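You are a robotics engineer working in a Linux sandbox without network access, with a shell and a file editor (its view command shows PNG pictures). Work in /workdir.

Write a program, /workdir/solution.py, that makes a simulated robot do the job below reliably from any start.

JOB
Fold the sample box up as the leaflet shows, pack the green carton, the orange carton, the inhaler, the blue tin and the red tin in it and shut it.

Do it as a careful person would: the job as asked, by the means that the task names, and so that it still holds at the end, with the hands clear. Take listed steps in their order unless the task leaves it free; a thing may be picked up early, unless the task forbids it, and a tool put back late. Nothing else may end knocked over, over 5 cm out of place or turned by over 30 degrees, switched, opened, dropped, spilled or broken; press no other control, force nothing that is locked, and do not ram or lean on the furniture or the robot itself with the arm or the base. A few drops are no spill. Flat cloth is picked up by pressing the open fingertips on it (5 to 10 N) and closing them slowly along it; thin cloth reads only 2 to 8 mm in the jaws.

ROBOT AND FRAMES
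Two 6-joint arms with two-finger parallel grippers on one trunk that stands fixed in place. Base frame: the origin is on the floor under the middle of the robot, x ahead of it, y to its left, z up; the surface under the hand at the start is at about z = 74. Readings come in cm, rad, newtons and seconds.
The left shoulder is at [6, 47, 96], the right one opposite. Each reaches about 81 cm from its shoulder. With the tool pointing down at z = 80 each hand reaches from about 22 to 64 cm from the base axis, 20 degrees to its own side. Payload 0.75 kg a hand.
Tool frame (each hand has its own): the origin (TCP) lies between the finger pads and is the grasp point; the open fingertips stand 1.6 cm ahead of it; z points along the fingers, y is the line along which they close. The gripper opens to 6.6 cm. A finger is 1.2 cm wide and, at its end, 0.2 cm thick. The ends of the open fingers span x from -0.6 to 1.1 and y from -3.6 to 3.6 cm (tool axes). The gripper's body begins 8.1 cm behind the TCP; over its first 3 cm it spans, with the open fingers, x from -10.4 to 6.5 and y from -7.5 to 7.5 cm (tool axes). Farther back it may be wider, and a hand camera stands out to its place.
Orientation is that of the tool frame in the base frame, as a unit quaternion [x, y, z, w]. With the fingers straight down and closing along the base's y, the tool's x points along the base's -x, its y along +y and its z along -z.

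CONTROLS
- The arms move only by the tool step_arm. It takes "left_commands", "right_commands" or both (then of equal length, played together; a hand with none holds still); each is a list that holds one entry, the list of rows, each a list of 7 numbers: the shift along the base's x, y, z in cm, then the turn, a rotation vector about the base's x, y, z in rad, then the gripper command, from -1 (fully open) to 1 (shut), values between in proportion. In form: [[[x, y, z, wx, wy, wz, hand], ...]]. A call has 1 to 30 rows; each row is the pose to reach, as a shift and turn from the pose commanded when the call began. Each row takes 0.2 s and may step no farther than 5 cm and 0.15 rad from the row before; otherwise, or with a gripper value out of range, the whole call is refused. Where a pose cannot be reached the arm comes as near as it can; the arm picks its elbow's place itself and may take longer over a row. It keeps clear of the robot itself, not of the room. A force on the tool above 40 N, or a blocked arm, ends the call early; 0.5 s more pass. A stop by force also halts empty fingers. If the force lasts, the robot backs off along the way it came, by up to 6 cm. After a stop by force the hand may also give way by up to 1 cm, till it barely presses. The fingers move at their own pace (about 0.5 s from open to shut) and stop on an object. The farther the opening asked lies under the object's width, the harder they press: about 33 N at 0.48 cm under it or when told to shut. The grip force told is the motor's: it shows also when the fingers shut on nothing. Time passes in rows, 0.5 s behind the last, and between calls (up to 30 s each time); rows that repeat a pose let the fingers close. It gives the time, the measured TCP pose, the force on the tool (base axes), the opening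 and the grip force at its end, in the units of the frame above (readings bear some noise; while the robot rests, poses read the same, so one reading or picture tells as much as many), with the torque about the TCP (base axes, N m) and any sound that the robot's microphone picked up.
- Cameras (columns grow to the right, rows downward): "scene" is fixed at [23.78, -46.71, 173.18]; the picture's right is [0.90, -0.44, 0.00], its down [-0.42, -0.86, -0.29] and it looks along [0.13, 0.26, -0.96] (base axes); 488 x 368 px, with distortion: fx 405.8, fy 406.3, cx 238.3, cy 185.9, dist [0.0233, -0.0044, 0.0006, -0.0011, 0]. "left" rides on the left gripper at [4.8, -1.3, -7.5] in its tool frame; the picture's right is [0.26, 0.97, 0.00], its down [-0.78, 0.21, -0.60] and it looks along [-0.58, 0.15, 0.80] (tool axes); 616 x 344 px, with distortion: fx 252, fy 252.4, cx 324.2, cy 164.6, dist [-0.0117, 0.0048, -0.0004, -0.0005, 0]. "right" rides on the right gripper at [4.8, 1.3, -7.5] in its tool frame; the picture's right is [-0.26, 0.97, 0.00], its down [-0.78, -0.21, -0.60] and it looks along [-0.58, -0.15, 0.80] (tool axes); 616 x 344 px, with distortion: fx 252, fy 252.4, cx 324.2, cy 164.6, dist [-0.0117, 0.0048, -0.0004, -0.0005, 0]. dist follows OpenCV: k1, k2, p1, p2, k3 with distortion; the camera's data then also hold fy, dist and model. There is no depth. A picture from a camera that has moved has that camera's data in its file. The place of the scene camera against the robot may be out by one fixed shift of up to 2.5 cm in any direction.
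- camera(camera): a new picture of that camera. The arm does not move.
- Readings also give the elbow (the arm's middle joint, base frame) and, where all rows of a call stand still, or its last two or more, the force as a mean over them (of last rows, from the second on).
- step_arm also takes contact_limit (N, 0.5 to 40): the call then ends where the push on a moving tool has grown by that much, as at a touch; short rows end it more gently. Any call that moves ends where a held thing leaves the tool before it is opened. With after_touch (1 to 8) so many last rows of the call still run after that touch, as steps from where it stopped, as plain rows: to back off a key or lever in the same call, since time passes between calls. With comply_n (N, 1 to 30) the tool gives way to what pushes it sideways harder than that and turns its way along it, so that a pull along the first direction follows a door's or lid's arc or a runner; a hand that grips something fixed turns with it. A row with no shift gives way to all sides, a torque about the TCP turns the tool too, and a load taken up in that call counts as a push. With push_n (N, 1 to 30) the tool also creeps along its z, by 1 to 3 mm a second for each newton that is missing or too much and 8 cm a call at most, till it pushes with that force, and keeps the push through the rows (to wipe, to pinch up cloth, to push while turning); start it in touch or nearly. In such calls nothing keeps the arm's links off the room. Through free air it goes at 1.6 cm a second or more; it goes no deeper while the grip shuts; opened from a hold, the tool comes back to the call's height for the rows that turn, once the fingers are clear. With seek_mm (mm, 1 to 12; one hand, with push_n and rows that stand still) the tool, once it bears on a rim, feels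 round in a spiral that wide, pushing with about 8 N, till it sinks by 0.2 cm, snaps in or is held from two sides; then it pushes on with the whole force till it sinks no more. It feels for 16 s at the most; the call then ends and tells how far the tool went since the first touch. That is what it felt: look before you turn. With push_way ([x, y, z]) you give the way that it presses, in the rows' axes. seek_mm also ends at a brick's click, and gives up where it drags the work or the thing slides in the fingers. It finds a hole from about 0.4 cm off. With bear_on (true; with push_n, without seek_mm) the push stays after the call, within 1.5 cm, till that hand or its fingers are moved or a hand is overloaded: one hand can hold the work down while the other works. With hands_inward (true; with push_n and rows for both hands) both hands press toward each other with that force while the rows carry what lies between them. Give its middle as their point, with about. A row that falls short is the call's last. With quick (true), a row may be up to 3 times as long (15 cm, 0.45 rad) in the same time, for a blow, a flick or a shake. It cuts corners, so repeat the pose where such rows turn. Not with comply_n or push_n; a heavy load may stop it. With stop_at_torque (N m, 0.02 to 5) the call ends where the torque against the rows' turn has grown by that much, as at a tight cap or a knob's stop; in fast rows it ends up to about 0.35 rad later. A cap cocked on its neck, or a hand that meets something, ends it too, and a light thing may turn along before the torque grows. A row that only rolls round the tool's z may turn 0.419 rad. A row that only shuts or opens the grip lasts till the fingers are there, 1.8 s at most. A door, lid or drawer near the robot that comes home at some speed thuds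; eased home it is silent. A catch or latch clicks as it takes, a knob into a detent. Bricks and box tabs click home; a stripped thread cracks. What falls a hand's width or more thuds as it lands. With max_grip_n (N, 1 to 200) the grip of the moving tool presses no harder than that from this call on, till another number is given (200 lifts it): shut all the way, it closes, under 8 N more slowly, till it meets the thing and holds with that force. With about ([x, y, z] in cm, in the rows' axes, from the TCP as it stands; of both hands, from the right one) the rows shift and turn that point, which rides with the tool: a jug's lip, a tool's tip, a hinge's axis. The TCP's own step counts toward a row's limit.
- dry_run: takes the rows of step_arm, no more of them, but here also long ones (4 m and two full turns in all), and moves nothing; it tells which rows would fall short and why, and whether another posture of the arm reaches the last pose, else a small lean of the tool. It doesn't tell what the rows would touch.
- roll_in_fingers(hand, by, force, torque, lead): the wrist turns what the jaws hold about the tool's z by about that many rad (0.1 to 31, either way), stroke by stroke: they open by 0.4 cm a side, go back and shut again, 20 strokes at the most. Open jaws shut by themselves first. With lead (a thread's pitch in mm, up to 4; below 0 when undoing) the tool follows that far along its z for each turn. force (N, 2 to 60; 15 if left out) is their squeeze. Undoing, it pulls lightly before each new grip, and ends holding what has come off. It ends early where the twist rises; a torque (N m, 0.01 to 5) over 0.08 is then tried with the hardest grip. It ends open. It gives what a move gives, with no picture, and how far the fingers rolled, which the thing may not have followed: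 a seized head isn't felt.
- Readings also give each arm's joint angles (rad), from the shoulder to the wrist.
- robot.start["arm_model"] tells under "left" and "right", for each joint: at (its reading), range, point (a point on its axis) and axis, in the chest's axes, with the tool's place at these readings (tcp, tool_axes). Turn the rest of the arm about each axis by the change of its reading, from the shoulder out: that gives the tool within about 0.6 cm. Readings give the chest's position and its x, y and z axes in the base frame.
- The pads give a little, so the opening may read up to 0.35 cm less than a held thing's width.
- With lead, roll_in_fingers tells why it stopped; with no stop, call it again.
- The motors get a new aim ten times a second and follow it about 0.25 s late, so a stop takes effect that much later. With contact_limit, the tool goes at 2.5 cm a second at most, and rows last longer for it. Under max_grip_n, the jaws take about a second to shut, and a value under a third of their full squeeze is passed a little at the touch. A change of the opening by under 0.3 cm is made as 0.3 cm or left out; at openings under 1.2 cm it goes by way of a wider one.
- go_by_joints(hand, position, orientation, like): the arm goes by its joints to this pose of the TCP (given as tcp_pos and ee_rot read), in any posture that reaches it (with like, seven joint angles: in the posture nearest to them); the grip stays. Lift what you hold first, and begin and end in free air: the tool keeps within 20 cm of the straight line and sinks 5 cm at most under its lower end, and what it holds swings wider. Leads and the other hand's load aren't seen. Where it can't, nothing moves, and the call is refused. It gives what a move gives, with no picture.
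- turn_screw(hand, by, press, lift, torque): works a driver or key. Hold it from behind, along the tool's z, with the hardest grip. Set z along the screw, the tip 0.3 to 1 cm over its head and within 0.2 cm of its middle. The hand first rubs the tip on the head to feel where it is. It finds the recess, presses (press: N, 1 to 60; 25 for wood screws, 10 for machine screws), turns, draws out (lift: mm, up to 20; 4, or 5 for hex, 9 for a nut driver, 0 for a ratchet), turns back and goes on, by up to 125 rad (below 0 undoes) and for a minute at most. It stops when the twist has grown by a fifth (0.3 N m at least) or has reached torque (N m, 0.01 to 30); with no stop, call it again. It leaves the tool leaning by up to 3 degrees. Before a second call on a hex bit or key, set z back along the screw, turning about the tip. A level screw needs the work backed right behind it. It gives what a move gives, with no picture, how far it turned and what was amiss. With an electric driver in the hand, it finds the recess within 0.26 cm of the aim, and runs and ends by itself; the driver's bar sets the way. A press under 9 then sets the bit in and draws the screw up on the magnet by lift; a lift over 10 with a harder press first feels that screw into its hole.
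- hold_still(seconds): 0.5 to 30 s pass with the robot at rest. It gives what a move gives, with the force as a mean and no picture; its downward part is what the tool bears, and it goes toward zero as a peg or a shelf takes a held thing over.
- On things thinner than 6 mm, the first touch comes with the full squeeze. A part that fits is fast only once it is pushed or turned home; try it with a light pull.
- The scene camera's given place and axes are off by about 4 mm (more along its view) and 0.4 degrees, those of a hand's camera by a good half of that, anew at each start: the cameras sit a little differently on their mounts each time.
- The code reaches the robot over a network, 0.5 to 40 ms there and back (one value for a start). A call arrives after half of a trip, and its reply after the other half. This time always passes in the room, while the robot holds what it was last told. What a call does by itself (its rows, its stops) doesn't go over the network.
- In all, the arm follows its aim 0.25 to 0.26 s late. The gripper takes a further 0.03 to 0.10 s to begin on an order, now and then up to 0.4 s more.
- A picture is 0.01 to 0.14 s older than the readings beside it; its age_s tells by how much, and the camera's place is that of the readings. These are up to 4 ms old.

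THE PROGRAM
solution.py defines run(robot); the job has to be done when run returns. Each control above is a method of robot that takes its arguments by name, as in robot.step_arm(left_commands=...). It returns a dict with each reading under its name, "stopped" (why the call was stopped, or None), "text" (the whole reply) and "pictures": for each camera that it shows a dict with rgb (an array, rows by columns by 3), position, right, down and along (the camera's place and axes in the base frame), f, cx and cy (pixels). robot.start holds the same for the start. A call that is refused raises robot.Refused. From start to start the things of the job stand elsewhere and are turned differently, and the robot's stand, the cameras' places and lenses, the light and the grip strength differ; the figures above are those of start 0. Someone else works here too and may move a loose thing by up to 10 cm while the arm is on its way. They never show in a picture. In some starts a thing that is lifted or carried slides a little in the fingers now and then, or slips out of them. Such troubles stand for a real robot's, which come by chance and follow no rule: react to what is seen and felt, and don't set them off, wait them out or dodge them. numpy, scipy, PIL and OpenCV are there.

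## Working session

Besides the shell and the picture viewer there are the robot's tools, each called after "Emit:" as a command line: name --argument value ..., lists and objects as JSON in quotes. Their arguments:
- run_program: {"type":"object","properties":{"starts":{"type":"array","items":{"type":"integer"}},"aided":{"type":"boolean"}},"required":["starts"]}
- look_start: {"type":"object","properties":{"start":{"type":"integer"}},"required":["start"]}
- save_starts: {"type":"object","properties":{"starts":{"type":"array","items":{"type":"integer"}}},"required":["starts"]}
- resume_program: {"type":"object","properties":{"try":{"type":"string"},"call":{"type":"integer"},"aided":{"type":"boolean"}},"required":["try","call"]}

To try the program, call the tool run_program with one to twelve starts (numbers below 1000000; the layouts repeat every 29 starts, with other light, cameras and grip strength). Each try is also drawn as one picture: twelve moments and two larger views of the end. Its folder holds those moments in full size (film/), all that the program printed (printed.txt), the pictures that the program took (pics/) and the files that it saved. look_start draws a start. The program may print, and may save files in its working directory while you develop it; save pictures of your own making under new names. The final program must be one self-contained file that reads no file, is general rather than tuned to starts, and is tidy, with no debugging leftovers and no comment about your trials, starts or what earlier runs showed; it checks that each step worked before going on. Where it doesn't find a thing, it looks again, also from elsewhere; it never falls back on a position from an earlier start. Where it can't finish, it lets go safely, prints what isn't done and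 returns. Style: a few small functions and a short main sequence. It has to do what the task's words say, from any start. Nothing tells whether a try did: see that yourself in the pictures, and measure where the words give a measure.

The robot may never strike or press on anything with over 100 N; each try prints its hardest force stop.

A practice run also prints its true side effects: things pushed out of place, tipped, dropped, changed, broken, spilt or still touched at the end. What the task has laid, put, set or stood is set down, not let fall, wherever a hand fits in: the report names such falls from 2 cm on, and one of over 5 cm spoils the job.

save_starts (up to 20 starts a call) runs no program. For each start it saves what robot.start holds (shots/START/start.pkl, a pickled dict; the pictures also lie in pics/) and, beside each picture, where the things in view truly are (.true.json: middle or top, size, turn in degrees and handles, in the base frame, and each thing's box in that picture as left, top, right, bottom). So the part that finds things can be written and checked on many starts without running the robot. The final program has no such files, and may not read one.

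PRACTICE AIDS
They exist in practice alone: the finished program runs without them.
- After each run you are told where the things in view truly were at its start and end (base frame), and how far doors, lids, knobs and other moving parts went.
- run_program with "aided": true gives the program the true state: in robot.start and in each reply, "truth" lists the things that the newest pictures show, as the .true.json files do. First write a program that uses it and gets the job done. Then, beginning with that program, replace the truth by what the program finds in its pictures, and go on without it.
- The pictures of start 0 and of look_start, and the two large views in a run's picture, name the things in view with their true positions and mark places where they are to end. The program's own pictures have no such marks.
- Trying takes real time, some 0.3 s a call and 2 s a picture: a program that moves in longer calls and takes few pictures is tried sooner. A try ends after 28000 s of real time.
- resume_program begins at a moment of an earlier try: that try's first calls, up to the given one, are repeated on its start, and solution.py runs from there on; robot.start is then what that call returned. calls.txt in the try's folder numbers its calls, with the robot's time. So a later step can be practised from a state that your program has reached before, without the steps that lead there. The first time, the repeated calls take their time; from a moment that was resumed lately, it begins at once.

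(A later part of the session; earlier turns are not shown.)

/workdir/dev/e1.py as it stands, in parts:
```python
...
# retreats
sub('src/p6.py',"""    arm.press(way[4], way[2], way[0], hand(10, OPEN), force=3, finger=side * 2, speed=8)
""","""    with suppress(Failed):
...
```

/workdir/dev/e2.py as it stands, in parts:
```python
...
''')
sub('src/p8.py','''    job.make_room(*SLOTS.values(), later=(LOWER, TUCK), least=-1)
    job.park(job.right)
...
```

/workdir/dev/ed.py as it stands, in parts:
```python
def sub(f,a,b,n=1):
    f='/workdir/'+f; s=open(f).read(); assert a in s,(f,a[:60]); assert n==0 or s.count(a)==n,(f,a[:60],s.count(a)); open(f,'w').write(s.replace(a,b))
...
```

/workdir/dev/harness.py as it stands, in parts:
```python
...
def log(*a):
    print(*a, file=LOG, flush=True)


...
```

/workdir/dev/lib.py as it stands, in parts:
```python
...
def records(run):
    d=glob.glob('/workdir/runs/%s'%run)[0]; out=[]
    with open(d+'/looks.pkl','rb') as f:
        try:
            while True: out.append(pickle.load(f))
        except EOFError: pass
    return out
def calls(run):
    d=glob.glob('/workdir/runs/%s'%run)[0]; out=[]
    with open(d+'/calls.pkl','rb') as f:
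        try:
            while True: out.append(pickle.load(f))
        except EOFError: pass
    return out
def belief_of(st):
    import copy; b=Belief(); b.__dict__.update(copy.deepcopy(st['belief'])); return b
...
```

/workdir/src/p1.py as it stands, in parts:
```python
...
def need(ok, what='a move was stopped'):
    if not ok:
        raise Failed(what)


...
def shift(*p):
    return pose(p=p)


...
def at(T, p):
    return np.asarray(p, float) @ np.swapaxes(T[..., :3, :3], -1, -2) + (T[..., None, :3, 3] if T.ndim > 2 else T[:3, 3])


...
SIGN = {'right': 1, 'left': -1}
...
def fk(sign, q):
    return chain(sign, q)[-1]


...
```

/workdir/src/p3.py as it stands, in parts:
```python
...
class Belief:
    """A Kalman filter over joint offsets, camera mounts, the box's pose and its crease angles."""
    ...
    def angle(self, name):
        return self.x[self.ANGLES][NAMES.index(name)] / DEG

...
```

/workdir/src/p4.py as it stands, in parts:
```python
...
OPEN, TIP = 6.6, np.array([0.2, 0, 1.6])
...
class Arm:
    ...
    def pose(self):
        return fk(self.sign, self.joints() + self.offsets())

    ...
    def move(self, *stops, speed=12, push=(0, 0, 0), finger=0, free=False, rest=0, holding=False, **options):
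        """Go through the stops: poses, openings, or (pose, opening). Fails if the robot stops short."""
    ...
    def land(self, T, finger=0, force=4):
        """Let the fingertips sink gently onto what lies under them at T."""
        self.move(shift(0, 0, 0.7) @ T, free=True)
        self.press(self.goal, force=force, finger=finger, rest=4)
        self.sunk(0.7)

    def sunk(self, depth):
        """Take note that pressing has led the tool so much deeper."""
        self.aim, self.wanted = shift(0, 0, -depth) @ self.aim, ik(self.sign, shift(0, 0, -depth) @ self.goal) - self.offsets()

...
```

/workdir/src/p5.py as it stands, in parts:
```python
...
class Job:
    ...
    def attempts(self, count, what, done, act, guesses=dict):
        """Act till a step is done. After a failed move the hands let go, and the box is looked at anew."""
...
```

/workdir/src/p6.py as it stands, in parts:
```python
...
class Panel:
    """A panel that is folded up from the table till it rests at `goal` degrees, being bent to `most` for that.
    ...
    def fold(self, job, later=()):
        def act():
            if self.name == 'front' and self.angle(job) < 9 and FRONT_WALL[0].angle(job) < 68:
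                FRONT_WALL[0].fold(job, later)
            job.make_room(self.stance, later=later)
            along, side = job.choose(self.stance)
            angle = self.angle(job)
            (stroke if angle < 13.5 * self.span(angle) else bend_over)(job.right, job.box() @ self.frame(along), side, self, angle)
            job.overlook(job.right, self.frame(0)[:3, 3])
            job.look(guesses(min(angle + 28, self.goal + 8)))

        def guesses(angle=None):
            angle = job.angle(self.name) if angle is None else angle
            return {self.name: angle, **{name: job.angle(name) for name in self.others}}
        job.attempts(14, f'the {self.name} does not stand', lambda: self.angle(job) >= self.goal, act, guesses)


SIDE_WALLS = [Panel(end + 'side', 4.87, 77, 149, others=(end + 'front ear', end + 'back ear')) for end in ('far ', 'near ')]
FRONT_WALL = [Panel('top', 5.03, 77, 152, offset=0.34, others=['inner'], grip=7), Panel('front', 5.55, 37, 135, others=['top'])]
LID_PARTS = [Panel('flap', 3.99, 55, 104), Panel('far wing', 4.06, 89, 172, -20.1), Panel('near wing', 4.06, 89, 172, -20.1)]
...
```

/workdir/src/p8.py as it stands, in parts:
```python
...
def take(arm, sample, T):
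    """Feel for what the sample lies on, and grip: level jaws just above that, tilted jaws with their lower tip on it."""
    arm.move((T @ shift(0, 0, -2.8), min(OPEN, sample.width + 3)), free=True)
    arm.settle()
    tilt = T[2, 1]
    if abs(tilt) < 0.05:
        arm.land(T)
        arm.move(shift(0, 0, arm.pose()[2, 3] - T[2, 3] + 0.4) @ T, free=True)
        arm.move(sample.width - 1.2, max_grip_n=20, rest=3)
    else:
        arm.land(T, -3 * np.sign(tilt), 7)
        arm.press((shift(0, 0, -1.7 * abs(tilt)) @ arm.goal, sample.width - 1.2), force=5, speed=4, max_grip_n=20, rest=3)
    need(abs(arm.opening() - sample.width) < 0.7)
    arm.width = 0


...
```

```bash
cd /workdir; cat > dev/s7.py <<'E'
import glob,re
for f in sorted(glob.glob('/workdir/runs/0[78]*/log.txt')):
    L=open(f).read().split('\n'); last=None; st=[]
    for i,l in enumerate(L):
        if l.startswith('== lock'): st=['L:'+' '.join(re.findall(r'(?:front|top|FS|NS)=\d+',last or ''))]
        if l.startswith('look'): last=l
        if l.startswith('> straighten') and st: st.append('str')
        if l.startswith('> roll_over') and last:
            res=[]
            for m in L[i+1:i+14]:
                if m.startswith('look'): break
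                if 'FAILED' in m: res.append('FAIL')
                if 'click' in m: res.append('click')
                if 'force at' in m: res.append('F')
            print(f.split('/')[-2],' '.join(st),'|',' '.join(re.findall(r'(?:front|top|inner|FS|NS|FFE|NFE)=\d+',last)),res); st=[]
E
python dev/s7.py
```

```text
079_start5 L:front=45 top=65 FS=80 NS=79 | front=43 top=65 inner=3 FS=84 FFE=80 NS=79 NFE=75 ['click']
080_start0 L:front=49 top=63 FS=75 NS=75 | front=45 top=63 inner=3 FS=81 FFE=78 NS=75 NFE=73 []
080_start0  | front=90 top=70 inner=105 FS=89 FFE=90 NS=89 NFE=90 ['F', 'FAIL', 'F', 'F']
080_start0  | front=50 top=48 inner=61 FS=82 FFE=80 NS=82 NFE=80 ['click']
080_start11 L:front=46 top=66 FS=74 NS=74 | front=41 top=66 inner=2 FS=78 FFE=74 NS=74 NFE=69 ['F', 'FAIL']
080_start11  | front=52 top=68 inner=14 FS=78 FFE=78 NS=78 NFE=78 ['F', 'FAIL']
080_start11  | front=52 top=60 inner=33 FS=78 FFE=78 NS=78 NFE=78 ['click']
080_start14 L:front=48 top=9 FS=74 NS=74 | front=45 top=9 inner=65 FS=80 FFE=77 NS=74 NFE=73 ['F', 'FAIL']
080_start14  | front=53 top=7 inner=82 FS=78 FFE=79 NS=78 NFE=79 ['F', 'FAIL']
080_start14  | front=53 top=8 inner=81 FS=79 FFE=79 NS=78 NFE=79 []
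080_start14  | front=52 top=28 inner=79 FS=79 FFE=79 NS=79 NFE=79 []
080_start25 L:front=48 top=65 FS=76 NS=75 | front=45 top=65 inner=2 FS=76 FFE=73 NS=80 NFE=78 ['F', 'FAIL']
080_start25  | front=51 top=71 inner=17 FS=83 FFE=81 NS=81 NFE=80 ['click']
080_start5 L:front=39 top=73 FS=72 NS=72 | front=30 top=73 inner=4 FS=80 FFE=69 NS=72 NFE=74 ['F', 'FAIL']
080_start5  | front=51 top=69 inner=16 FS=80 FFE=79 NS=78 NFE=78 ['click']
082_start1 L:front=42 top=72 FS=74 NS=75 str str | front=32 top=72 inner=2 FS=80 FFE=70 NS=74 NFE=74 ['F', 'click']
082_start10 L:front=46 top=62 FS=74 NS=74 str str | front=36 top=62 inner=5 FS=82 FFE=75 NS=78 NFE=70 ['click']
082_start12 L:front=45 top=63 FS=73 NS=73 str str | front=37 top=63 inner=2 FS=81 FFE=74 NS=79 NFE=75 ['F', 'click']
082_start2 L:front=45 top=9 FS=71 NS=71 str str | front=46 top=9 inner=62 FS=83 FFE=80 NS=78 NFE=75 ['F']
082_start2  | front=52 top=33 inner=74 FS=83 FFE=82 NS=79 NFE=79 ['F']
082_start2  | front=52 top=34 inner=74 FS=83 FFE=82 NS=84 NFE=83 ['F']
082_start2  | front=51 top=34 inner=74 FS=83 FFE=82 NS=82 NFE=81 ['F']
082_start2  | front=52 top=34 inner=74 FS=83 FFE=82 NS=84 NFE=82 ['F']
082_start4 L:front=39 top=75 FS=70 NS=72 str str | front=12 top=74 inner=4 FS=80 FFE=66 NS=79 NFE=71 ['F', 'click']
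082_start6 L:front=37 top=79 FS=71 NS=72 str str | front=11 top=78 inner=2 FS=82 FFE=65 NS=79 NFE=69 ['F', 'FAIL', 'F', 'F']
082_start6  | front=48 top=74 inner=27 FS=81 FFE=79 NS=79 NFE=77 ['click']
082_start7 L:front=40 top=70 FS=73 NS=74 str str | front=34 top=70 inner=7 FS=80 FFE=72 NS=79 NFE=73 ['click']
082_start8 L:front=37 top=76 FS=71 NS=72 str str | front=13 top=75 inner=4 FS=80 FFE=65 NS=72 NFE=73 ['F', 'click']
082_start9 L:front=40 top=77 FS=71 NS=72 str str | front=13 top=76 inner=2 FS=81 FFE=65 NS=79 NFE=71 ['click']
086_start0 L:front=36 top=79 FS=72 NS=72 str str | front=12 top=79 inner=1 FS=81 FFE=68 NS=78 NFE=72 ['click']
086_start11 L:front=50 top=66 FS=76 NS=76 str str | front=46 top=66 FS=78 FFE=76 NS=76 NFE=74 ['click']
086_start14 L:front=45 top=66 FS=72 NS=75 str str | front=40 top=66 FS=81 FFE=76 NS=80 NFE=76 ['click']
086_start15 L:front=49 top=67 FS=78 NS=78 str str | front=47 top=67 FS=82 FFE=79 NS=77 NFE=76 ['click']
086_start16 L:front=48 top=68 FS=77 NS=77 str str | front=46 top=68 FS=82 FFE=80 NS=77 NFE=75 ['click']
086_start17 L:front=54 top=66 FS=67 NS=67 str str | front=54 top=66 FS=84 FFE=83 NS=80 NFE=82 ['click']
086_start18 L:front=54 top=66 FS=68 NS=68 str str | front=53 top=66 FS=78 FFE=81 NS=81 NFE=82 ['click']
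086_start19 L:front=41 top=75 FS=73 NS=73 str str | front=32 top=75 FS=83 FFE=76 NS=79 NFE=73 ['click']
086_start21 L:front=51 top=65 FS=70 NS=70 str str | front=46 top=66 FS=81 FFE=78 NS=77 NFE=75 ['F', 'F', 'F', 'F', 'click']
086_start25 L:front=40 top=76 FS=72 NS=72 str str | front=30 top=76 inner=1 FS=84 FFE=74 NS=81 NFE=70 ['F', 'F']
086_start25  | front=52 top=26 inner=47 FS=73 FFE=75 NS=64 NFE=70 ['F', 'FAIL']
086_start25  | front=52 top=30 inner=70 FS=86 FFE=84 NS=80 NFE=80 ['F']
086_start3 L:front=46 top=68 FS=76 NS=77 str str | front=43 top=68 FS=83 FFE=79 NS=77 NFE=75 ['click']
086_start5 L:front=39 top=78 FS=72 NS=73 str str | front=12 top=78 inner=0 FS=85 FFE=67 NS=80 NFE=71 ['click']
089_start31 L:front=43 top=66 FS=72 NS=71 str str | front=44 top=66 inner=6 FS=81 FFE=78 NS=76 NFE=73 ['click']
089_start41 L:front=38 top=79 FS=72 NS=74 str str | front=30 top=79 inner=0 FS=81 FFE=70 NS=80 NFE=74 ['click']
089_start42 L:front=52 top=67 FS=75 NS=76 str str | front=49 top=67 FS=79 FFE=78 NS=78 NFE=79 ['click']
089_start49 L:front=46 top=68 FS=78 NS=78 str str | front=43 top=68 inner=1 FS=80 FFE=76 NS=78 NFE=74 ['click']
089_start51 L:front=49 top=67 FS=76 NS=76 str str | front=46 top=67 FS=76 FFE=74 NS=78 NFE=76 ['click', 'F']
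089_start52 L:front=39 top=73 FS=73 NS=73 str str | front=33 top=73 FS=83 FFE=74 NS=81 NFE=72 ['click']
089_start53 L:front=38 top=77 FS=73 NS=73 str str | front=11 top=77 inner=0 FS=84 FFE=68 NS=82 NFE=72 ['F', 'F', 'FAIL']
089_start53  | front=49 top=27 inner=52 FS=83 FFE=81 NS=71 NFE=73 ['F', 'FAIL']
089_start53  | front=46 top=34 inner=61 FS=83 FFE=80 NS=73 NFE=73 ['click']
089_start55 L:front=35 top=79 FS=72 NS=73 str str | front=11 top=78 inner=3 FS=79 FFE=67 NS=76 NFE=73 ['F', 'click']
089_start56 L:front=48 top=64 FS=79 NS=79 str str | front=46 top=64 inner=0 FS=82 FFE=80 NS=79 NFE=76 ['click']
089_start57 L:front=38 top=77 FS=72 NS=73 str str | front=11 top=77 FS=84 FFE=65 NS=80 NFE=72 ['F', 'FAIL']
089_start57  | front=51 top=29 inner=57 FS=83 FFE=81 NS=79 NFE=79 ['click', 'F']
```

```bash
cd /workdir; cat > dev/s8.py <<'E'
import glob,re
for f in sorted(glob.glob('/workdir/runs/08[269]*/log.txt')):
    L=open(f).read().split('\n'); out=[]
    for i,l in enumerate(L):
        if l.startswith('== lock'): break
        if 'len 5.5' in l:
            m=next((m for m in L[i+1:i+8] if m.startswith('look')),'')
            g=lambda k:(re.findall(r' %s=(\d+)'%k,m) or ['0'])[0]
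            out.append('%s f%s t%s S%s/%s E%s/%s'%(l[2]+l.split()[3],g('front'),g('top'),g('FS'),g('NS'),g('FFE'),g('NFE')))
    if out: print(f.split('/')[-2],' | '.join(out))
E
python dev/s8.py
```

```text
082_start1 s-1 f24 t79 S75/76 E69/74
082_start4 s-1 f22 t75 S75/75 E66/72
082_start9 s-1 f22 t77 S74/75 E65/71
086_start0 s-1 f22 t81 S75/75 E69/73 | s-1 f36 t79 S72/72 E69/73
086_start11 s-1 f14 t79 S75/74 E67/70 | s-1 f33 t79 S71/71 E67/70 | s-1 f50 t66 S76/76 E76/76
086_start14 s-1 f25 t76 S74/77 E68/76 | s-1 f45 t66 S72/75 E70/76
086_start15 s-1 f15 t82 S76/75 E65/73 | s-1 f33 t82 S71/73 E65/73 | s-1 f49 t67 S78/78 E77/77
086_start16 s-1 f11 t82 S76/77 E69/75 | s-1 f31 t83 S73/75 E69/75 | s-1 f48 t68 S77/77 E76/76
086_start17 s-1 f18 t82 S75/72 E67/73 | s-1 f27 t82 S74/73 E67/73 | s-1 f32 t82 S73/72 E67/73 | s-1 f54 t66 S67/67 E81/82
086_start18 s-1 f18 t83 S75/76 E67/70 | s-1 f32 t80 S72/73 E67/70 | s-1 f54 t66 S68/68 E81/82
086_start19 s-1 f8 t81 S79/78 E66/73 | s-1 f24 t81 S75/75 E66/73 | s-1 f41 t75 S73/73 E68/73
086_start21 s-1 f18 t80 S76/75 E64/70 | s-1 f32 t81 S72/72 E64/70 | s-1 f51 t65 S70/70 E72/73
086_start25 s-1 f6 t80 S80/78 E66/70 | s-1 f25 t81 S74/74 E66/70 | s-1 f40 t76 S72/72 E67/70
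086_start3 s-1 f13 t82 S78/76 E67/75 | s-1 f33 t82 S72/74 E67/75 | s-1 f46 t68 S76/77 E74/75
086_start5 s-1 f16 t82 S76/75 E67/72 | s-1 f20 t82 S76/74 E67/72 | s-1 f39 t78 S72/73 E67/72
089_start31 s-1 f13 t74 S76/76 E66/70 | s-1 f30 t74 S72/72 E66/70 | s-1 f43 t66 S72/71 E68/70
089_start41 s-1 f22 t83 S75/76 E68/74 | s-1 f38 t79 S72/74 E68/74
089_start42 s-1 f26 t82 S77/75 E64/73 | s-1 f33 t82 S72/72 E64/73 | s-1 f52 t67 S75/76 E76/79
089_start49 s-1 f19 t82 S76/76 E70/74 | s-1 f33 t81 S73/74 E70/74 | s-1 f46 t68 S78/78 E76/76
089_start51 s-1 f19 t81 S76/75 E66/71 | s-1 f33 t79 S71/72 E66/71 | s-1 f49 t67 S76/76 E76/76
089_start52 s-1 f19 t82 S75/75 E66/72 | s-1 f31 t82 S72/73 E66/72 | s-1 f39 t73 S73/73 E67/72
089_start53 s-1 f27 t82 S75/75 E68/73 | s-1 f38 t77 S73/73 E68/73
089_start55 s-1 f19 t79 S79/77 E67/74 | s-1 f35 t79 S72/73 E67/73
089_start56 s-1 f21 t76 S76/75 E70/72 | s-1 f35 t77 S72/72 E70/72 | s-1 f48 t64 S79/79 E78/77
089_start57 s-1 f23 t81 S74/75 E66/73 | s-1 f38 t77 S72/73 E66/73
```

```bash
cd /workdir; for d in runs/086* runs/089*; do echo -n "$(basename $d): "; grep -h "opening\|> take" $d/log.txt | sed 's/np\.[a-z0-9]*(\([^)]*\))/\1/g' | awk '/take/{printf "%s ", $3; next}{printf "%s/%s; ", $2,$4}'; echo; done; sed -n '/^class Sample/,$p' src/p3.py
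```

```text
086_start0: green 3.46/0.92; orange 3.12/0.63; inhaler 2.36/0.61; blue 3.65/0.74; red 3.27/0.70; 
086_start11: green 3.5/0.38; orange 3.08/0.39; inhaler 2.3/0.28; blue 3.64/0.71; red 3.25/0.74; 
086_start14: green 3.47/0.77; green 3.47/1.06; orange 3.07/0.50; inhaler 2.33/0.56; blue 3.63/1.81; red 3.25/0.83; 
086_start15: green 3.46/0.89; orange 3.08/0.92; inhaler 2.32/0.99; blue 3.61/1.57; blue 0.0/2.40; red 3.27/1.39; 
086_start16: green 3.5/1.00; orange 3.08/0.77; inhaler 2.31/0.67; blue 3.67/0.51; red 3.22/0.90; 
086_start17: green 3.44/0.55; orange 3.07/0.76; inhaler 2.3/0.85; blue 3.65/0.45; red 3.23/0.79; 
086_start18: green 3.56/0.55; orange 3.07/0.53; inhaler 2.31/0.43; blue 3.63/0.49; red 3.23/0.65; 
086_start19: green 3.48/1.16; orange 3.07/0.51; inhaler 2.32/1.01; blue 3.51/1.34; red 3.25/0.43; 
086_start21: green 0.0/0.57; 
086_start25: green 3.52/0.42; orange 3.08/0.07; orange 0.0/3.83; inhaler 2.36/0.54; blue 3.62/0.17; red 3.24/0.69; 
086_start3: green 3.47/0.73; orange 3.1/0.26; orange 0.0/3.50; inhaler 2.33/0.96; blue 3.66/0.53; red 3.25/0.73; 
086_start5: green 3.47/0.03; orange 3.08/0.22; inhaler 2.31/0.38; blue 3.65/0.25; red 3.28/0.36; 
089_start31: 
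089_start41: green 3.5/0.99; orange 1.97/1.84; orange 3.06/0.95; inhaler 2.31/0.86; inhaler 2.31/0.65; blue 3.67/0.69; red 3.26/1.02; 
089_start42: green 3.49/1.04; orange 3.08/0.91; inhaler 2.31/0.67; blue 3.66/0.82; red 3.28/0.65; 
089_start43: 
089_start49: green 3.47/0.67; orange 3.08/0.36; inhaler 2.3/1.01; blue 3.64/0.55; red 3.28/0.74; 
089_start50: 
089_start51: green 2.36/3.18; green 3.63/0.33; orange 3.08/0.50; inhaler 2.32/0.29; blue 3.69/0.38; red 3.27/0.49; 
089_start52: green 3.45/0.82; orange 3.06/0.43; inhaler 2.31/0.51; blue 2.6/0.21; blue 3.65/0.22; red 3.26/0.58; 
089_start53: green 3.46/0.42; orange 3.12/0.54; inhaler 2.31/0.16; blue 3.67/0.53; red 3.28/0.33; green 2.39/1.11; 
089_start55: green 3.47/0.98; orange 3.07/1.26; inhaler 2.32/1.26; blue 3.64/1.12; red 3.19/1.41; 
089_start56: green 3.46/0.87; orange 3.07/1.02; inhaler 2.32/0.79; blue 3.62/0.98; red 3.24/1.62; 
089_start57: green 3.46/0.94; orange 3.08/0.72; inhaler 2.32/0.59; blue 3.68/0.81; red 3.28/0.72; 
class Sample:
    """A thing to pack: the palest shade of its hue, its parts and white label, where and how wide it is gripped, and its place."""

    def __init__(self, name, hue, parts, label, grip, width, slot):
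        self.name, self.hue, self.parts, self.label = name, np.array(hue), parts, label
        self.grip, self.width, self.slot, self.round = grip, width, slot, not label
        self.points = np.vstack(parts + label)

    def layers(self, view, T):
        """Where a picture shows this thing's colour (lettering filled in) or another, where white, and its colour alone."""
        along, across = np.tensordot([self.hue, self.hue[::-1] * (-1, 1)], [view.brown + 0.1, view.green], 1) / norm(self.hue)
        colour = np.minimum(along * np.sqrt(view.light) - norm(self.hue), np.minimum(0.06 + 0.2 * along, 0.2) - np.abs(across))
        colour = np.clip(colour / 0.06, 0, 1) * (view.light > 0.2)
        letter = 2 * int(0.5 * view.pic['f'] / norm(view.given[:3, 3] - T[:3, 3]) + 0.5) + 1
        colour = cv2.morphologyEx(colour, cv2.MORPH_CLOSE, cv2.getStructuringElement(cv2.MORPH_ELLIPSE, (letter, letter)))
        white = np.clip(view.light / 0.1 - 8, -1, 1) * (np.hypot(view.brown + 0.12, view.green) < 0.25)
        return np.dstack([colour - 0.3 * (1 - colour), white - colour, colour])

    def paint(self, draw):
        body, label = draw(*self.parts), draw(*self.label)
        return np.dstack([np.maximum(body - label, 0), 0.3 * label, body - grown(body, 9)])

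    def find(self, view, T, span, room, trust):
        """Its pose within `span` of T, and how well it shows there (about 1 at best). T itself counts `trust` times as much."""
        def search(T, span, turns):
            T = lying(*T[:2, 3], heading(T), room.floor(T[:3, 3]))
            return seek([view], layers, self.paint, T, 8, span, [0] if self.round else turns)
        layers, fine = [self.layers(view, T)], range(-12, 13, 2)
        stayed, moved = search(T, 1.5, fine), search(search(T, span, range(0, 360, 15))[0], 1.5, fine)
        T, area = stayed if trust * stayed[1] > moved[1] else moved
        whole = inside(view.pic, pixels(view.pic, at(inv(view.camera()) @ T, self.points)), 3).all()
        return T, area / np.prod(np.ptp(self.points, axis=0)[:2]) * (whole and room.before_leaflet(T[:3, 3]) > 0)


SAMPLES = (
    Sample('green carton', (-0.025, 0.055), [block((-3.1, 3.1), (-1.8, 1.8), (0, 1.8))], [block((-3.1, 3.1), (-1.7, 0.2), [1.8])],
           (0, 0), 3.6, (4.7, 1.45)),
    Sample('orange carton', (0.5, 0.025), [block((-2.8, 2.8), (-1.6, 1.6), (0, 1.8))], [block((-2.8, 2.8), (-1.5, 0.1), [1.8])],
           (0, 0), 3.2, (0.2, 1.55)),
    Sample('inhaler', (-0.1, -0.135), [block((-3.55, 2), (-2, 0.4), (0, 1.9)), block((-3.55, -1.7), (0, 2), (0.2, 1.7))],
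           [block((-1.3, 1.7), (-1.4, -0.2), [1.9]), block((2.1, 3.55), (-1.5, -0.1), [1.3])], (0, -0.8), 2.4, (-4.6, 1.2)),
    Sample('blue tin', (-0.21, -0.035), [disc(1.9, (0, 1.8))], [], (0, 0), 3.8, (2.3, -4.1)),
    Sample('red tin', (0.18, -0.09), [disc(1.7, (0, 1.8))], [], (0, 0), 3.4, (-2.1, -4.8)))
```

```bash
cd /workdir/dev; grep -n "take\|opening\|locate" ../runs/089_start41/log.txt | head -20 | cut -c1-200; cat > s9.py <<'E'
from lib import *
import glob
for d in sorted(glob.glob('/workdir/runs/089*')+glob.glob('/workdir/runs/086*')):
    run=d.split('/')[-1]; recs=[r for r in records(run) if r['kind']=='locate']
    if not recs: continue
    b=belief_of(recs[0]['after']); out=[]; C=list(calls(run))
    def z(r): 
        T=fk(SIGN['left'],np.delete(r['left_joint angles'],2)+b.x[Belief.JOINTS['left']]); return min(at(T,TIP+Y*s*r['left_gripper_width']/2)[2] for s in (1,-1))-74.9
    for i,(t,name,kw,r,br,who) in enumerate(C):
        if kw.get('max_grip_n')==20 and 'push_n' not in kw:
            out.append('%.1f>%.1f>%.1f>%.1f'%tuple(z(C[k][3]) for k in (i-3,i-2,i-1,i)))
    print(run,'  '.join(out))
E
python s9.py
```

```text
115:  locate 1078.8 green carton (47.0 37.0 -12.0) in box (16.1 48.0 -12.1) off (1.0 -0.1 1.0) z 75.8 tilt 0
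116:  locate 1084.7 green carton (46.8 37.0 -10.0) in box (15.9 48.0 -10.1) off (0.8 -0.1 3.0) z 75.8 tilt 0
117:> take green carton (np.int64(-20), np.int64(0), np.int64(0), np.int64(-20), np.float64(1.2), np.float64(1.3), np.float64(0.7))
118:  opening 3.5 dz 0.99
120:  locate 1109.8 green carton (35.4 -9.0 -91.9) in box (4.3 2.0 -91.7) off (0.1 0.7 0.1) z 75.2 tilt 0
121:  locate 1109.8 orange carton (45.5 30.8 -12.0) in box (14.3 41.8 -11.8) off (1.0 0.1 1.0) z 75.8 tilt 0
122:  locate 1114.0 orange carton (45.2 30.8 -10.0) in box (14.1 41.8 -9.8) off (0.8 0.0 3.0) z 75.8 tilt 0
123:> take orange carton (np.int64(-10), np.int64(0), np.int64(0), np.int64(-10), np.float64(1.4), np.float64(1.8), np.float64(0.7))
124:  opening 1.97 dz 1.84
126:  locate 1124.8 orange carton (49.2 34.2 -14.0) in box (18.2 45.3 -13.8) off (0.8 0.0 -2.0) z 75.8 tilt 0
127:  locate 1127.3 orange carton (49.2 34.2 -12.0) in box (18.2 45.3 -11.8) off (0.8 0.0 -0.0) z 75.8 tilt 0
128:> take orange carton (np.int64(0), np.int64(0), np.int64(0), np.int64(-10), np.float64(1.8), np.float64(1.8), np.float64(0.5))
129:  opening 3.06 dz 0.95
131:  locate 1150.3 orange carton (31.1 -9.5 -94.2) in box (0.1 1.5 -94.0) off (0.2 0.8 -4.2) z 75.2 tilt 0
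132:  locate 1150.3 inhaler (44.2 24.0 -8.0) in box (13.1 35.0 -7.8) off (0.8 -0.0 5.0) z 75.8 tilt 0
133:  locate 1154.7 inhaler (44.5 24.0 -12.0) in box (13.3 35.0 -11.8) off (1.0 0.0 1.0) z 75.8 tilt 0
134:> take inhaler (np.int64(10), np.int64(0), np.int64(0), np.int64(10), np.float64(1.4), np.float64(2.0), np.float64(2.4))
135:  opening 2.31 dz 0.86
138:  locate 1167.6 inhaler (46.0 23.0 -24.0) in box (14.9 34.1 -23.7) off (0.8 0.2 -3.0) z 75.8 tilt 0
139:  locate 1170.2 inhaler (46.0 23.0 -24.0) in box (14.9 34.1 -23.7) off (0.8 0.2 -3.0) z 75.8 tilt 0
086_start0 0.8>0.1>1.1>1.2  0.9>-0.0>0.7>0.9  0.9>-0.0>0.6>0.7  1.0>0.2>0.8>1.1  1.1>0.3>0.9>1.1
086_start11 0.8>0.0>0.4>0.6  0.9>0.1>0.6>0.7  0.7>0.0>0.1>0.4  1.2>0.3>1.0>1.1  0.9>0.2>0.9>1.1
086_start14 0.6>-0.1>0.5>0.8  -0.1>-0.7>0.2>0.3  0.6>-0.2>0.3>0.5  0.8>-0.1>0.5>0.6  0.5>0.2>1.5>1.5  1.0>0.2>1.0>1.1
086_start15 0.9>0.3>0.9>1.1  0.8>0.2>1.0>1.0  0.7>0.2>1.0>1.1  0.9>0.5>1.7>1.9  1.3>1.2>1.4>1.9  1.0>0.3>1.3>1.5
086_start16 0.9>0.3>1.2>1.2  0.9>0.3>0.9>1.0  0.9>0.1>0.7>0.8  1.0>0.3>0.8>0.9  0.9>0.3>1.1>1.3
086_start17 0.9>0.1>0.5>0.8  0.9>0.1>0.8>1.0  0.7>0.0>0.8>1.0  1.1>0.3>0.7>0.8  1.0>0.3>1.0>1.2
086_start18 1.0>0.1>0.7>0.8  0.9>0.0>0.5>0.7  0.9>0.1>0.5>0.6  1.1>0.3>0.7>0.9  1.1>0.2>0.9>0.9
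086_start19 0.9>0.3>1.1>1.4  0.8>0.3>0.6>0.7  0.5>0.0>0.2>1.0  1.0>0.4>1.2>1.7  1.0>0.4>0.7>0.8
086_start21 0.9>0.3>1.1>2.0
086_start25 0.9>0.6>0.5>1.0  1.0>-0.2>0.0>0.3  1.2>1.3>3.1>3.3  0.8>-0.2>0.2>0.7  1.0>0.1>0.4>0.5  1.0>0.0>0.7>1.1
086_start3 1.1>0.2>0.8>1.0  1.1>-0.0>0.1>0.4  0.9>1.1>3.1>2.9  0.8>0.1>0.8>1.1  1.1>0.2>0.3>0.9  1.1>0.2>0.7>1.1
086_start5 1.0>-0.2>0.1>0.3  0.8>-0.2>0.2>0.4  0.8>-0.1>0.2>0.5  1.0>0.1>0.5>0.6  1.2>0.1>0.6>0.8
089_start41 0.9>0.2>1.2>1.2  0.9>0.7>1.9>2.0  0.8>0.1>0.9>1.0  1.0>0.1>0.8>1.0  1.3>0.2>0.7>0.9  1.0>0.4>1.0>1.1  1.0>0.3>1.2>1.4
089_start42 1.0>0.2>1.2>1.3  0.9>0.2>1.0>1.2  0.6>0.1>0.7>0.8  1.0>0.3>0.9>1.2  1.1>0.3>1.0>1.0
089_start49 1.1>0.1>0.7>0.9  0.8>-0.1>0.4>0.5  0.8>-0.1>0.8>1.1  0.9>0.2>0.6>0.9  1.0>0.2>0.9>1.1
089_start51 1.6>1.6>3.3>3.4  0.8>-0.1>-0.1>0.6  0.9>-0.1>0.5>0.8  0.8>-0.2>-0.0>0.4  1.1>0.1>0.5>0.6  0.9>0.1>0.7>0.9
089_start52 1.0>-0.1>0.9>1.1  0.9>0.0>0.3>0.7  0.8>-0.2>0.4>0.6  1.2>0.1>0.4>0.5  0.9>-0.0>0.1>0.4  0.9>0.0>0.3>0.9
089_start53 1.0>0.0>0.5>0.8  1.0>-0.1>0.3>0.8  0.9>-0.1>0.4>0.4  1.0>-0.0>0.6>0.9  1.0>-0.0>0.4>0.7
089_start55 0.9>0.4>1.1>1.2  0.9>0.3>1.2>1.4  0.7>0.1>1.2>1.2  1.0>0.5>1.3>1.5  0.9>0.4>1.6>1.7
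089_start56 1.0>0.2>1.0>1.1  0.8>0.3>1.2>1.3  0.9>0.1>0.6>0.9  0.9>0.3>1.3>1.4  1.2>0.4>1.4>2.0
089_start57 0.7>0.2>1.1>1.2  0.8>0.0>0.8>0.9  0.8>0.0>0.5>0.7  1.2>0.2>1.0>1.2  1.0>0.3>0.9>1.1
```

```bash
cd /workdir/dev; python - <<'E'
from ed import *
sub('src/p8.py','''        arm.land(T)
        arm.move(shift(0, 0, arm.pose()[2, 3] - T[2, 3] + 0.4) @ T, free=True)
''','''        arm.land(T)
        high = arm.pose()[2, 3] - T[2, 3]
        arm.sunk(-high)
        need(high < 1.1)
        arm.move(shift(0, 0, min(high, 0.4) + 0.2) @ T, free=True)
''')
sub('src/p6.py',"Panel('front', 5.55, 37, 135","Panel('front', 5.55, 43, 135")
sub('src/p6.py',"""        job.attempts(14, f'the {self.name} does not stand', lambda: self.angle(job) >= self.goal, act, guesses)
""","""        goals = iter(self.goal - np.maximum(0, np.arange(15) - 6))
        job.attempts(14, f'the {self.name} does not stand', lambda: self.angle(job) >= next(goals), act, guesses)
""")
E
cd ..; python dev/build.py; cat dev/all.sh; cat src/p3.py | sed -n 1,290p
```

```text
1926 lines
cd /workdir
one() { python dev/mock2.py $1 x 2>&1 | grep -E "carry|tight|==|STOP|CRASH|Error|LIMIT" | sed -E 's/> carry //; s/== (s|fold the walls) [0-9]+//; s/== ([a-z]+).*/|\1/; s/np\.[a-z0-9]*//g; s/\.0( |\))/\1/g; s/  tight /T/; s/call [0-9]+ ([lr])[a-z]+ LIMIT .*\]/L\1/' | uniq | tr '\n' ' ' | sed "s/^/$1: /"; echo; }
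export -f one
echo ${@:-$(seq 0 28)} | tr ' ' '\n' | xargs -P2 -I{} bash -c 'echo "$(one {})"' | sort -n
# ---------------------------------------------------------------- pictures

CELL = 0.25     # of the maps that pictures are laid out on


def pixels(pic, q):
    depth = np.maximum(q[..., 2], 1e-3)
    x, y = q[..., 0] / depth, q[..., 1] / depth
    k1, k2, p1, p2 = pic.get('dist', np.zeros(4))[:4]
    r = np.minimum(x * x + y * y, 4)
    d = 1 + k1 * r + k2 * r * r
    return np.stack([pic['f'] * (x * d + 2 * p1 * x * y + p2 * (r + 2 * x * x)) + pic['cx'],
                     pic.get('fy', pic['f']) * (y * d + p1 * (r + 2 * y * y) + 2 * p2 * x * y) + pic['cy']], -1)


def inside(pic, px, margin):
    return ((px > margin) & (px < np.array(pic['rgb'].shape[1::-1]) - 1 - margin)).all(-1)


def grown(mask, size):
    return cv2.dilate(mask.astype(np.uint8), np.ones((size, size))) > 0


class View:
    """A picture, balanced so that the table is grey, and where it shows card (1), table (-1) or neither."""

    def __init__(self, name, pic, belief):
        self.name, self.pic, self.belief = name, pic, belief
        u, _, v = np.linalg.svd(np.array([pic['right'], pic['down'], pic['along']]).T)
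        self.given = pose(u @ v, pic['position'])
        rgb = cv2.GaussianBlur(pic['rgb'].astype(np.float32), (0, 0), 0.8) + 6
        if name not in belief.tint:
            belief.tint[name] = self.table_colour(rgb)
        rgb /= belief.tint[name]
        rgb /= np.percentile(rgb.max(2), 85)
        brown, light = np.log(rgb[..., 0] / rgb[..., 2]), rgb.max(2)
        dark = ((light < 0.5) & (brown < 0.15) | (light < 0.2)).astype(np.uint8)
        self.dark = grown(cv2.morphologyEx(dark, cv2.MORPH_OPEN, np.ones((5, 5))), 7)
        self.card = np.clip(brown / 0.08 - 1.9, np.clip(4 - light / 0.15, -1, 0), 1) * ~grown(dark, 3)
        self.layers = np.dstack([brown, np.log(rgb.mean(2)), self.dark])
        self.brown, self.light, self.green = self.layers[..., 0], light, np.log(rgb[..., 1] / rgb[..., 2]) - brown / 2

    def table_colour(self, rgb):
        """The scene camera sees the table itself; for a hand's camera the colour is told from the blank's."""
        middle, half = ((32, -15, TABLE), 15) if self.name == 'scene' else (self.belief.box()[:3, 3], 8)
        patch = np.vstack([self.map(rgb, middle + Y * y, half) for y in ((-30, 0, 30) if self.name == 'scene' else [0])]).reshape(-1, 3)
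        patch = patch[patch.mean(1) > 0.6 * np.percentile(rgb.mean(2), 90)]
        need(len(patch), 'the table is not to be seen')
        if self.name != 'scene':
            return np.median(patch, 0) / (1.15, 1, 0.835)
        brown = np.log(patch[:, 0] / patch[:, 2])
        return np.median(patch[brown < np.percentile(brown, 15) + 0.12], 0)

    def camera(self, x=None):
        """Where the camera truly was."""
        x, C = self.belief.x if x is None else x, self.given
        if self.name in SIGN:
            sign = SIGN[self.name]
            q = ik(sign, C @ inv(MOUNT[self.name]))
            C = fk(sign, q + x[Belief.JOINTS[self.name]]) @ inv(fk(sign, q)) @ C
        return C @ twist(x[Belief.CAMERA[self.name]])

    def sample(self, layer, points):
        px = np.clip(pixels(self.pic, at(inv(self.camera()), points)), -9, 999).astype(np.float32)
        return cv2.remap(layer.astype(np.float32), px, None, cv2.INTER_LINEAR)

    def map(self, layer, middle, half):
        """A layer of the picture, laid out on the level square about a point."""
        s = np.arange(-half, half + 0.01, CELL)
        return self.sample(layer, np.stack(np.meshgrid(s, s, 0), -1)[:, :, 0] + middle)


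def silhouette(bodies, eye, middle, half):
    """What convex bodies cover of such a map, seen from the eye."""
    mask = np.zeros([int(2 * half / CELL) + 1] * 2, np.uint8)
    for P in bodies:
        P = eye + (P - eye) * (eye[2] - middle[2]) / np.maximum(eye[2] - P[:, 2:], 2)
        cv2.fillConvexPoly(mask, cv2.convexHull((((P - middle)[:, :2] + half) / CELL * 8).astype(np.int32)), 1, shift=3)
    return mask.astype(np.float32)


def seek(views, layers, paint, T, half, span, turns):
    """Slide and turn a template from T till it covers the most evidence. Gives the pose and that area."""
    middle, best = T[:3, 3], (T, -np.inf)
    maps = [(view.map(layer, middle, half + span), view.camera()[:3, 3]) for view, layer in zip(views, layers)]
    for yaw in turns:
        turned, score = T @ lying(0, 0, yaw, 0), 0
        for evidence, eye in maps:
            template = paint(lambda *bodies: silhouette([at(turned, P) for P in bodies], eye, middle, half))
            score = score + cv2.matchTemplate(evidence, template, cv2.TM_CCORR)
        _, top, _, cell = cv2.minMaxLoc(score * CELL ** 2)
        if top > best[1]:
            best = shift(*np.array(cell) * CELL - span, 0) @ turned, top
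    return best


def match(layers, px, n, kind, width, reach):
    """Search along each normal. Gives the offset, whether an edge was found, and whether the place is in view."""
    s = np.arange(-reach - 4, reach + 4.01, 0.5)
    profile = 0
    for o in (-1.5, 0, 1.5):
        m = (px[:, None] + (n[:, None] * s[:, None] + n[:, None, ::-1] * (-o, o)) * width[:, None, None]).astype(np.float32)
        profile = profile + cv2.remap(layers, m, None, cv2.INTER_LINEAR, borderValue=(0, 0, 9)) / 3

    def tap(channel, *offsets):
        return np.array([profile[:, 8 + k:len(s) - 8 + k, channel] for k in offsets])
    flanks = tap(1, -7, 7)
    e = np.choose(kind[:, None], [(tap(0, -3, -2) - tap(0, 2, 3)).mean(0) / 0.1, np.abs(tap(1, -2) - tap(1, 2))[0] / 0.06,
                                  ((flanks.min(0) + flanks.mean(0)) / 2 - tap(1, 0)[0]) / 0.035])
    hidden, s = tap(2, -3, 0, 3).sum(0) > 0.01, s[8:-8]
    peak = (e >= np.roll(e, 1, 1)) & (e > np.roll(e, -1, 1)) & (e > 1) & ~hidden
    score = peak * np.minimum(e, 3) * np.exp(-0.85 * (s / reach) ** 2)
    j, r = score[:, 1:-1].argmax(1) + 1, np.arange(len(px))
    a, b, c = e[r, j - 1], e[r, j], e[r, j + 1]
    seen = ~hidden[:, len(s) // 2]
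    return (s[j] + 0.25 * np.clip((a - c) / np.minimum(a - 2 * b + c, -1e-6), -1, 1)) * width, (score[r, j] > 0) & seen, seen


# ---------------------------------------------------------------- what is known: calibration, box pose, crease angles

class Belief:
    """A Kalman filter over joint offsets, camera mounts, the box's pose and its crease angles."""
    JOINTS = {'right': slice(0, 6), 'left': slice(12, 18)}
    CAMERA = {'right': slice(6, 12), 'left': slice(18, 24), 'scene': slice(24, 30)}
    BOX, ANGLES = slice(30, 33), slice(33, 33 + len(NAMES))

    def __init__(self):
        self.forget()

    def forget(self):
        arm = np.r_[np.array([1, 0.6, 0.6, 2, 1.5, 2.5]) * DEG, [0.3 * DEG] * 3, [0.3] * 3]
        sd = np.r_[arm, arm, [0.5 * DEG] * 3, [1.5] * 3, np.full(3 + len(NAMES), 1e-4)]
        self.x, self.P, self.tint = np.zeros(len(sd)), np.diag(sd ** 2), {}

    def reset(self, index, value, sd):
        self.P[index, :] = self.P[:, index] = 0
        self.x[index], self.P[index, index] = value, sd ** 2

    def place(self, B, sd):
        for k, (value, s) in enumerate(((B[0, 3], sd), (B[1, 3], sd), (heading(B) * DEG, sd / 20))):
            self.reset(self.BOX.start + k, value, s)

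    def expect(self, name, degrees, sd):
        self.reset(self.ANGLES.start + NAMES.index(name), degrees * DEG, sd * DEG)

    def angle(self, name):
        return self.x[self.ANGLES][NAMES.index(name)] / DEG

    def box(self, x=None):
        b = (self.x if x is None else x)[self.BOX]
        return lying(b[0], b[1], b[2] / DEG)

    def frames(self, angles={}):
        return panel_frames([angles.get(name, self.angle(name)) * DEG for name in NAMES])

    def bodies(self, angles={}):
        return [at(T, slab) for T, slab in zip(self.frames(angles), EDGES.slabs)]

    def fit(self, views, reaches, start=None):
        """Fit the card's edges to pictures. Gives, for each edge point in view, its panel and whether it was met."""
        size = len(self.x)
        play = np.concatenate([np.repeat([0.08 * DEG, 0.04] if v.name in SIGN else [0.01 * DEG, 0.01], 3) for v in views])
        W = np.diag(np.r_[np.zeros(size), play ** -2.])
        W[:size, :size] = inv(self.P)
        x0 = np.r_[self.x, 0 * play]
        x, A = x0.copy(), np.zeros((len(views), 6, len(x0)))
        if start is not None:
            x[self.BOX] = *start[:2, 3], heading(start) * DEG

        def eye(i, x):
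            return inv(self.box(x)) @ views[i].camera(x) @ twist(x[size + 6 * i:][:6])
        for i, view in enumerate(views):
            back = inv(eye(i, x))
            for k in np.r_[self.JOINTS.get(view.name, []), self.CAMERA[view.name], self.BOX, size + 6 * i + np.arange(6)]:
                D = back @ eye(i, x + 1e-5 * (np.arange(len(x)) == k))
                A[i, :, int(k)] = np.array([D[2, 1], D[0, 2], D[1, 0], *D[:3, 3]]) / 1e-5
        for reach in reaches:
            rows = []
            for i, view in enumerate(views):
                px, n, kind, width, by_camera, by_angle, panel = EDGES.visible(view.pic, eye(i, x), x[self.ANGLES])
                J = by_camera @ A[i]
                J[:, self.ANGLES] = by_angle
                if len(px):
                    rows.append((J, kind, width, panel, *match(view.layers, px, n, kind, width, reach)))
            need(rows, 'the box is out of sight')
            J, kind, width, panel, offset, found, seen = map(np.concatenate, zip(*rows))
            dx = np.zeros(len(x))
            for k in range(5):
                sd = max(0.7, reach / (2 + k)) * np.sqrt(width)
                w = (found & ((kind == OUTLINE) | (reach <= 10))) / (1 + ((offset - J @ dx) / sd) ** 2) ** 2 / (4 * sd ** 2)
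                H = J.T @ (J * w[:, None]) + W
                dx = np.linalg.solve(H, J.T @ (w * offset) - W @ (x - x0))
            x += dx
        P = inv(H)[:size, :size]
        self.x, self.P = x[:size], (P + P.T) / 2
        return panel[seen], (found & (np.abs(offset - J @ dx) < 1.5 * np.sqrt(width)))[seen]

    def refit(self, views, guesses, fixed, turns):
        """Search for the box and for the guessed angles, then fit. Gives the share of the edges met and the panels missed."""
        for name in NAMES[1:]:
            if name in guesses or abs(self.angle(name)) > 1:
                self.expect(name, guesses.get(name, self.angle(name)), 0.5 if name in fixed else 3)
        for span, turns in ((12, turns), (1, range(-2, 3))):
            self.place(find_blank(views, self, self.box(), span, turns)[0], 0.4)
            for name, guess in guesses.items():
                self.expect(name, find_angle(views, self, name, guess), 6)
        panel, met = self.fit(views, (7, 5, 4, 3, 3))
        seen, hit = (np.bincount(panel, w, len(NAMES)) for w in (None, met))
        return met.mean(), [name for name, n, k in zip(NAMES, seen, hit) if k < 0.35 * n - 2 and name not in ('base', *fixed)]

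    def update(self, views, guesses, fixed, least):
        """Fit new pictures, searching anew for what is missed. Nothing is kept unless the `least` share of the edges is met."""
        results, turns = [(least, self.x, self.P)], range(-24, 25, 4)
        for _ in range(3):
            self.x, self.P = results[0][1].copy(), results[0][2].copy()
            share, missed = self.refit(views, guesses, fixed, turns)
            results.append((share - 0.01 * len(results), self.x, self.P))
            if share < 0.5 and len(turns) < 20:
                turns = range(-90, 91, 4)
            elif set(missed) <= set(guesses):
                break
            guesses = {**{name: self.angle(name) for name in missed}, **guesses}
        self.share, self.x, self.P = max(results, key=lambda result: result[0])
        return self.share > least


# ---------------------------------------------------------------- finding things

DRAWINGS = np.array([(22.2, -15, 2, 4.5), (22.2, -5, 1.7, 4.5), (22.2, 5.2, 1.8, 4.4), (21.4, 15.3, 2.1, 4.6),
                     (13.6, -15.1, 3.6, 3.8), (13.1, -5.4, 3.4, 2.6), (13.3, 4.9, 2.7, 2.6), (13.8, 15.1, 2.3, 4.5),
                     (4.9, 10.1, 3.7, 4), (4.5, -10, 4, 3.2)])       # on the leaflet: up, left, half height, half width


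def block(x, y, z):
    return np.array(list(product(x, y, z)), float)


def disc(radius, z):
    return np.array([(*polar(angle, radius), height) for angle in range(0, 360, 20) for height in z])


BOARD = block((-7.9, 7.9), (-13.9, 13.9), [0])


def find_blank(views, belief, B, span, turns):
    """The pose of the box near B, by its silhouette, and the area of card that this covers."""
    bodies = belief.bodies()
    return seek(views, [v.card for v in views], lambda draw: draw(*bodies), B, 36, span, turns)


def find_angle(views, belief, name, guess):
    """The angle of a crease, by the box's silhouette."""
    B, angles = belief.box(), np.arange(-30, 109, 3.)
    middle = at(B, (0, -6, 0))
    maps = [(view.map(view.card, middle, 36), view.camera()[:3, 3]) for view in views]
    score = -0.002 * (angles - guess) ** 2
    for k, angle in enumerate(angles):
        bodies = [at(B, P) for P in belief.bodies({name: angle})]
        score[k] += sum(np.vdot(card, silhouette(bodies, eye, middle, 36)) for card, eye in maps) * CELL ** 2
        score[k] -= 20 * sum(max(0, TABLE - 0.3 - P[:, 2].min()) for P in bodies)
    return angles[score.argmax()]


def find_leaflet(views):
    """The frame on the table under the middle of the leaflet's lower edge, x toward its back; None if unseen."""
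    layers = [np.where(view.dark, 0, 1 + np.clip(view.brown, -0.1, 0.2)) for view in views]

    def rate(frames, flat):
        points, score = at(frames, np.c_[flat[:, 0] * 0.5, flat[:, 1], 0.8 + flat[:, 0] * 0.866]), 0
        for view, layer in zip(views, layers):
            value = view.sample(layer, points).reshape(len(frames), len(DRAWINGS), 2, -1)
            contrast = (value[:, :, 0] - value[:, :, 1]).mean(2) - value.std(3).mean(2)
            score = score + (np.maximum(contrast, 0) * (value.min((2, 3)) > 0.8)).sum(1)
        return score

    def best(frames, directions):
        ring = np.array([polar(a, r) for r in (0.6, 1.35) for a in directions])
        flat = (DRAWINGS[:, None, :2] + DRAWINGS[:, None, 2:] * ring).reshape(-1, 2)
        score = batched(lambda some: rate(some, flat), frames)
        return frames[score.argmax()], score.max()
    T, _ = best(lying(*lattice(np.arange(41, 72, 1.2), np.arange(-50, 5, 1.6), np.arange(-33, 34, 3))), (45, 135, 225, 315))
    for step in (0.4, 0.15):
        s = np.arange(-4, 5) * step
        T, score = best(T @ lying(*lattice(s, s, 2.5 * s), 0), range(0, 360, 30))
    return T, score


def find_board(views, T, span, turns):
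    """The pose, near T, of the top of the blue-grey board that the samples lie on, and the area of it that is seen."""
    def paint(draw):
```

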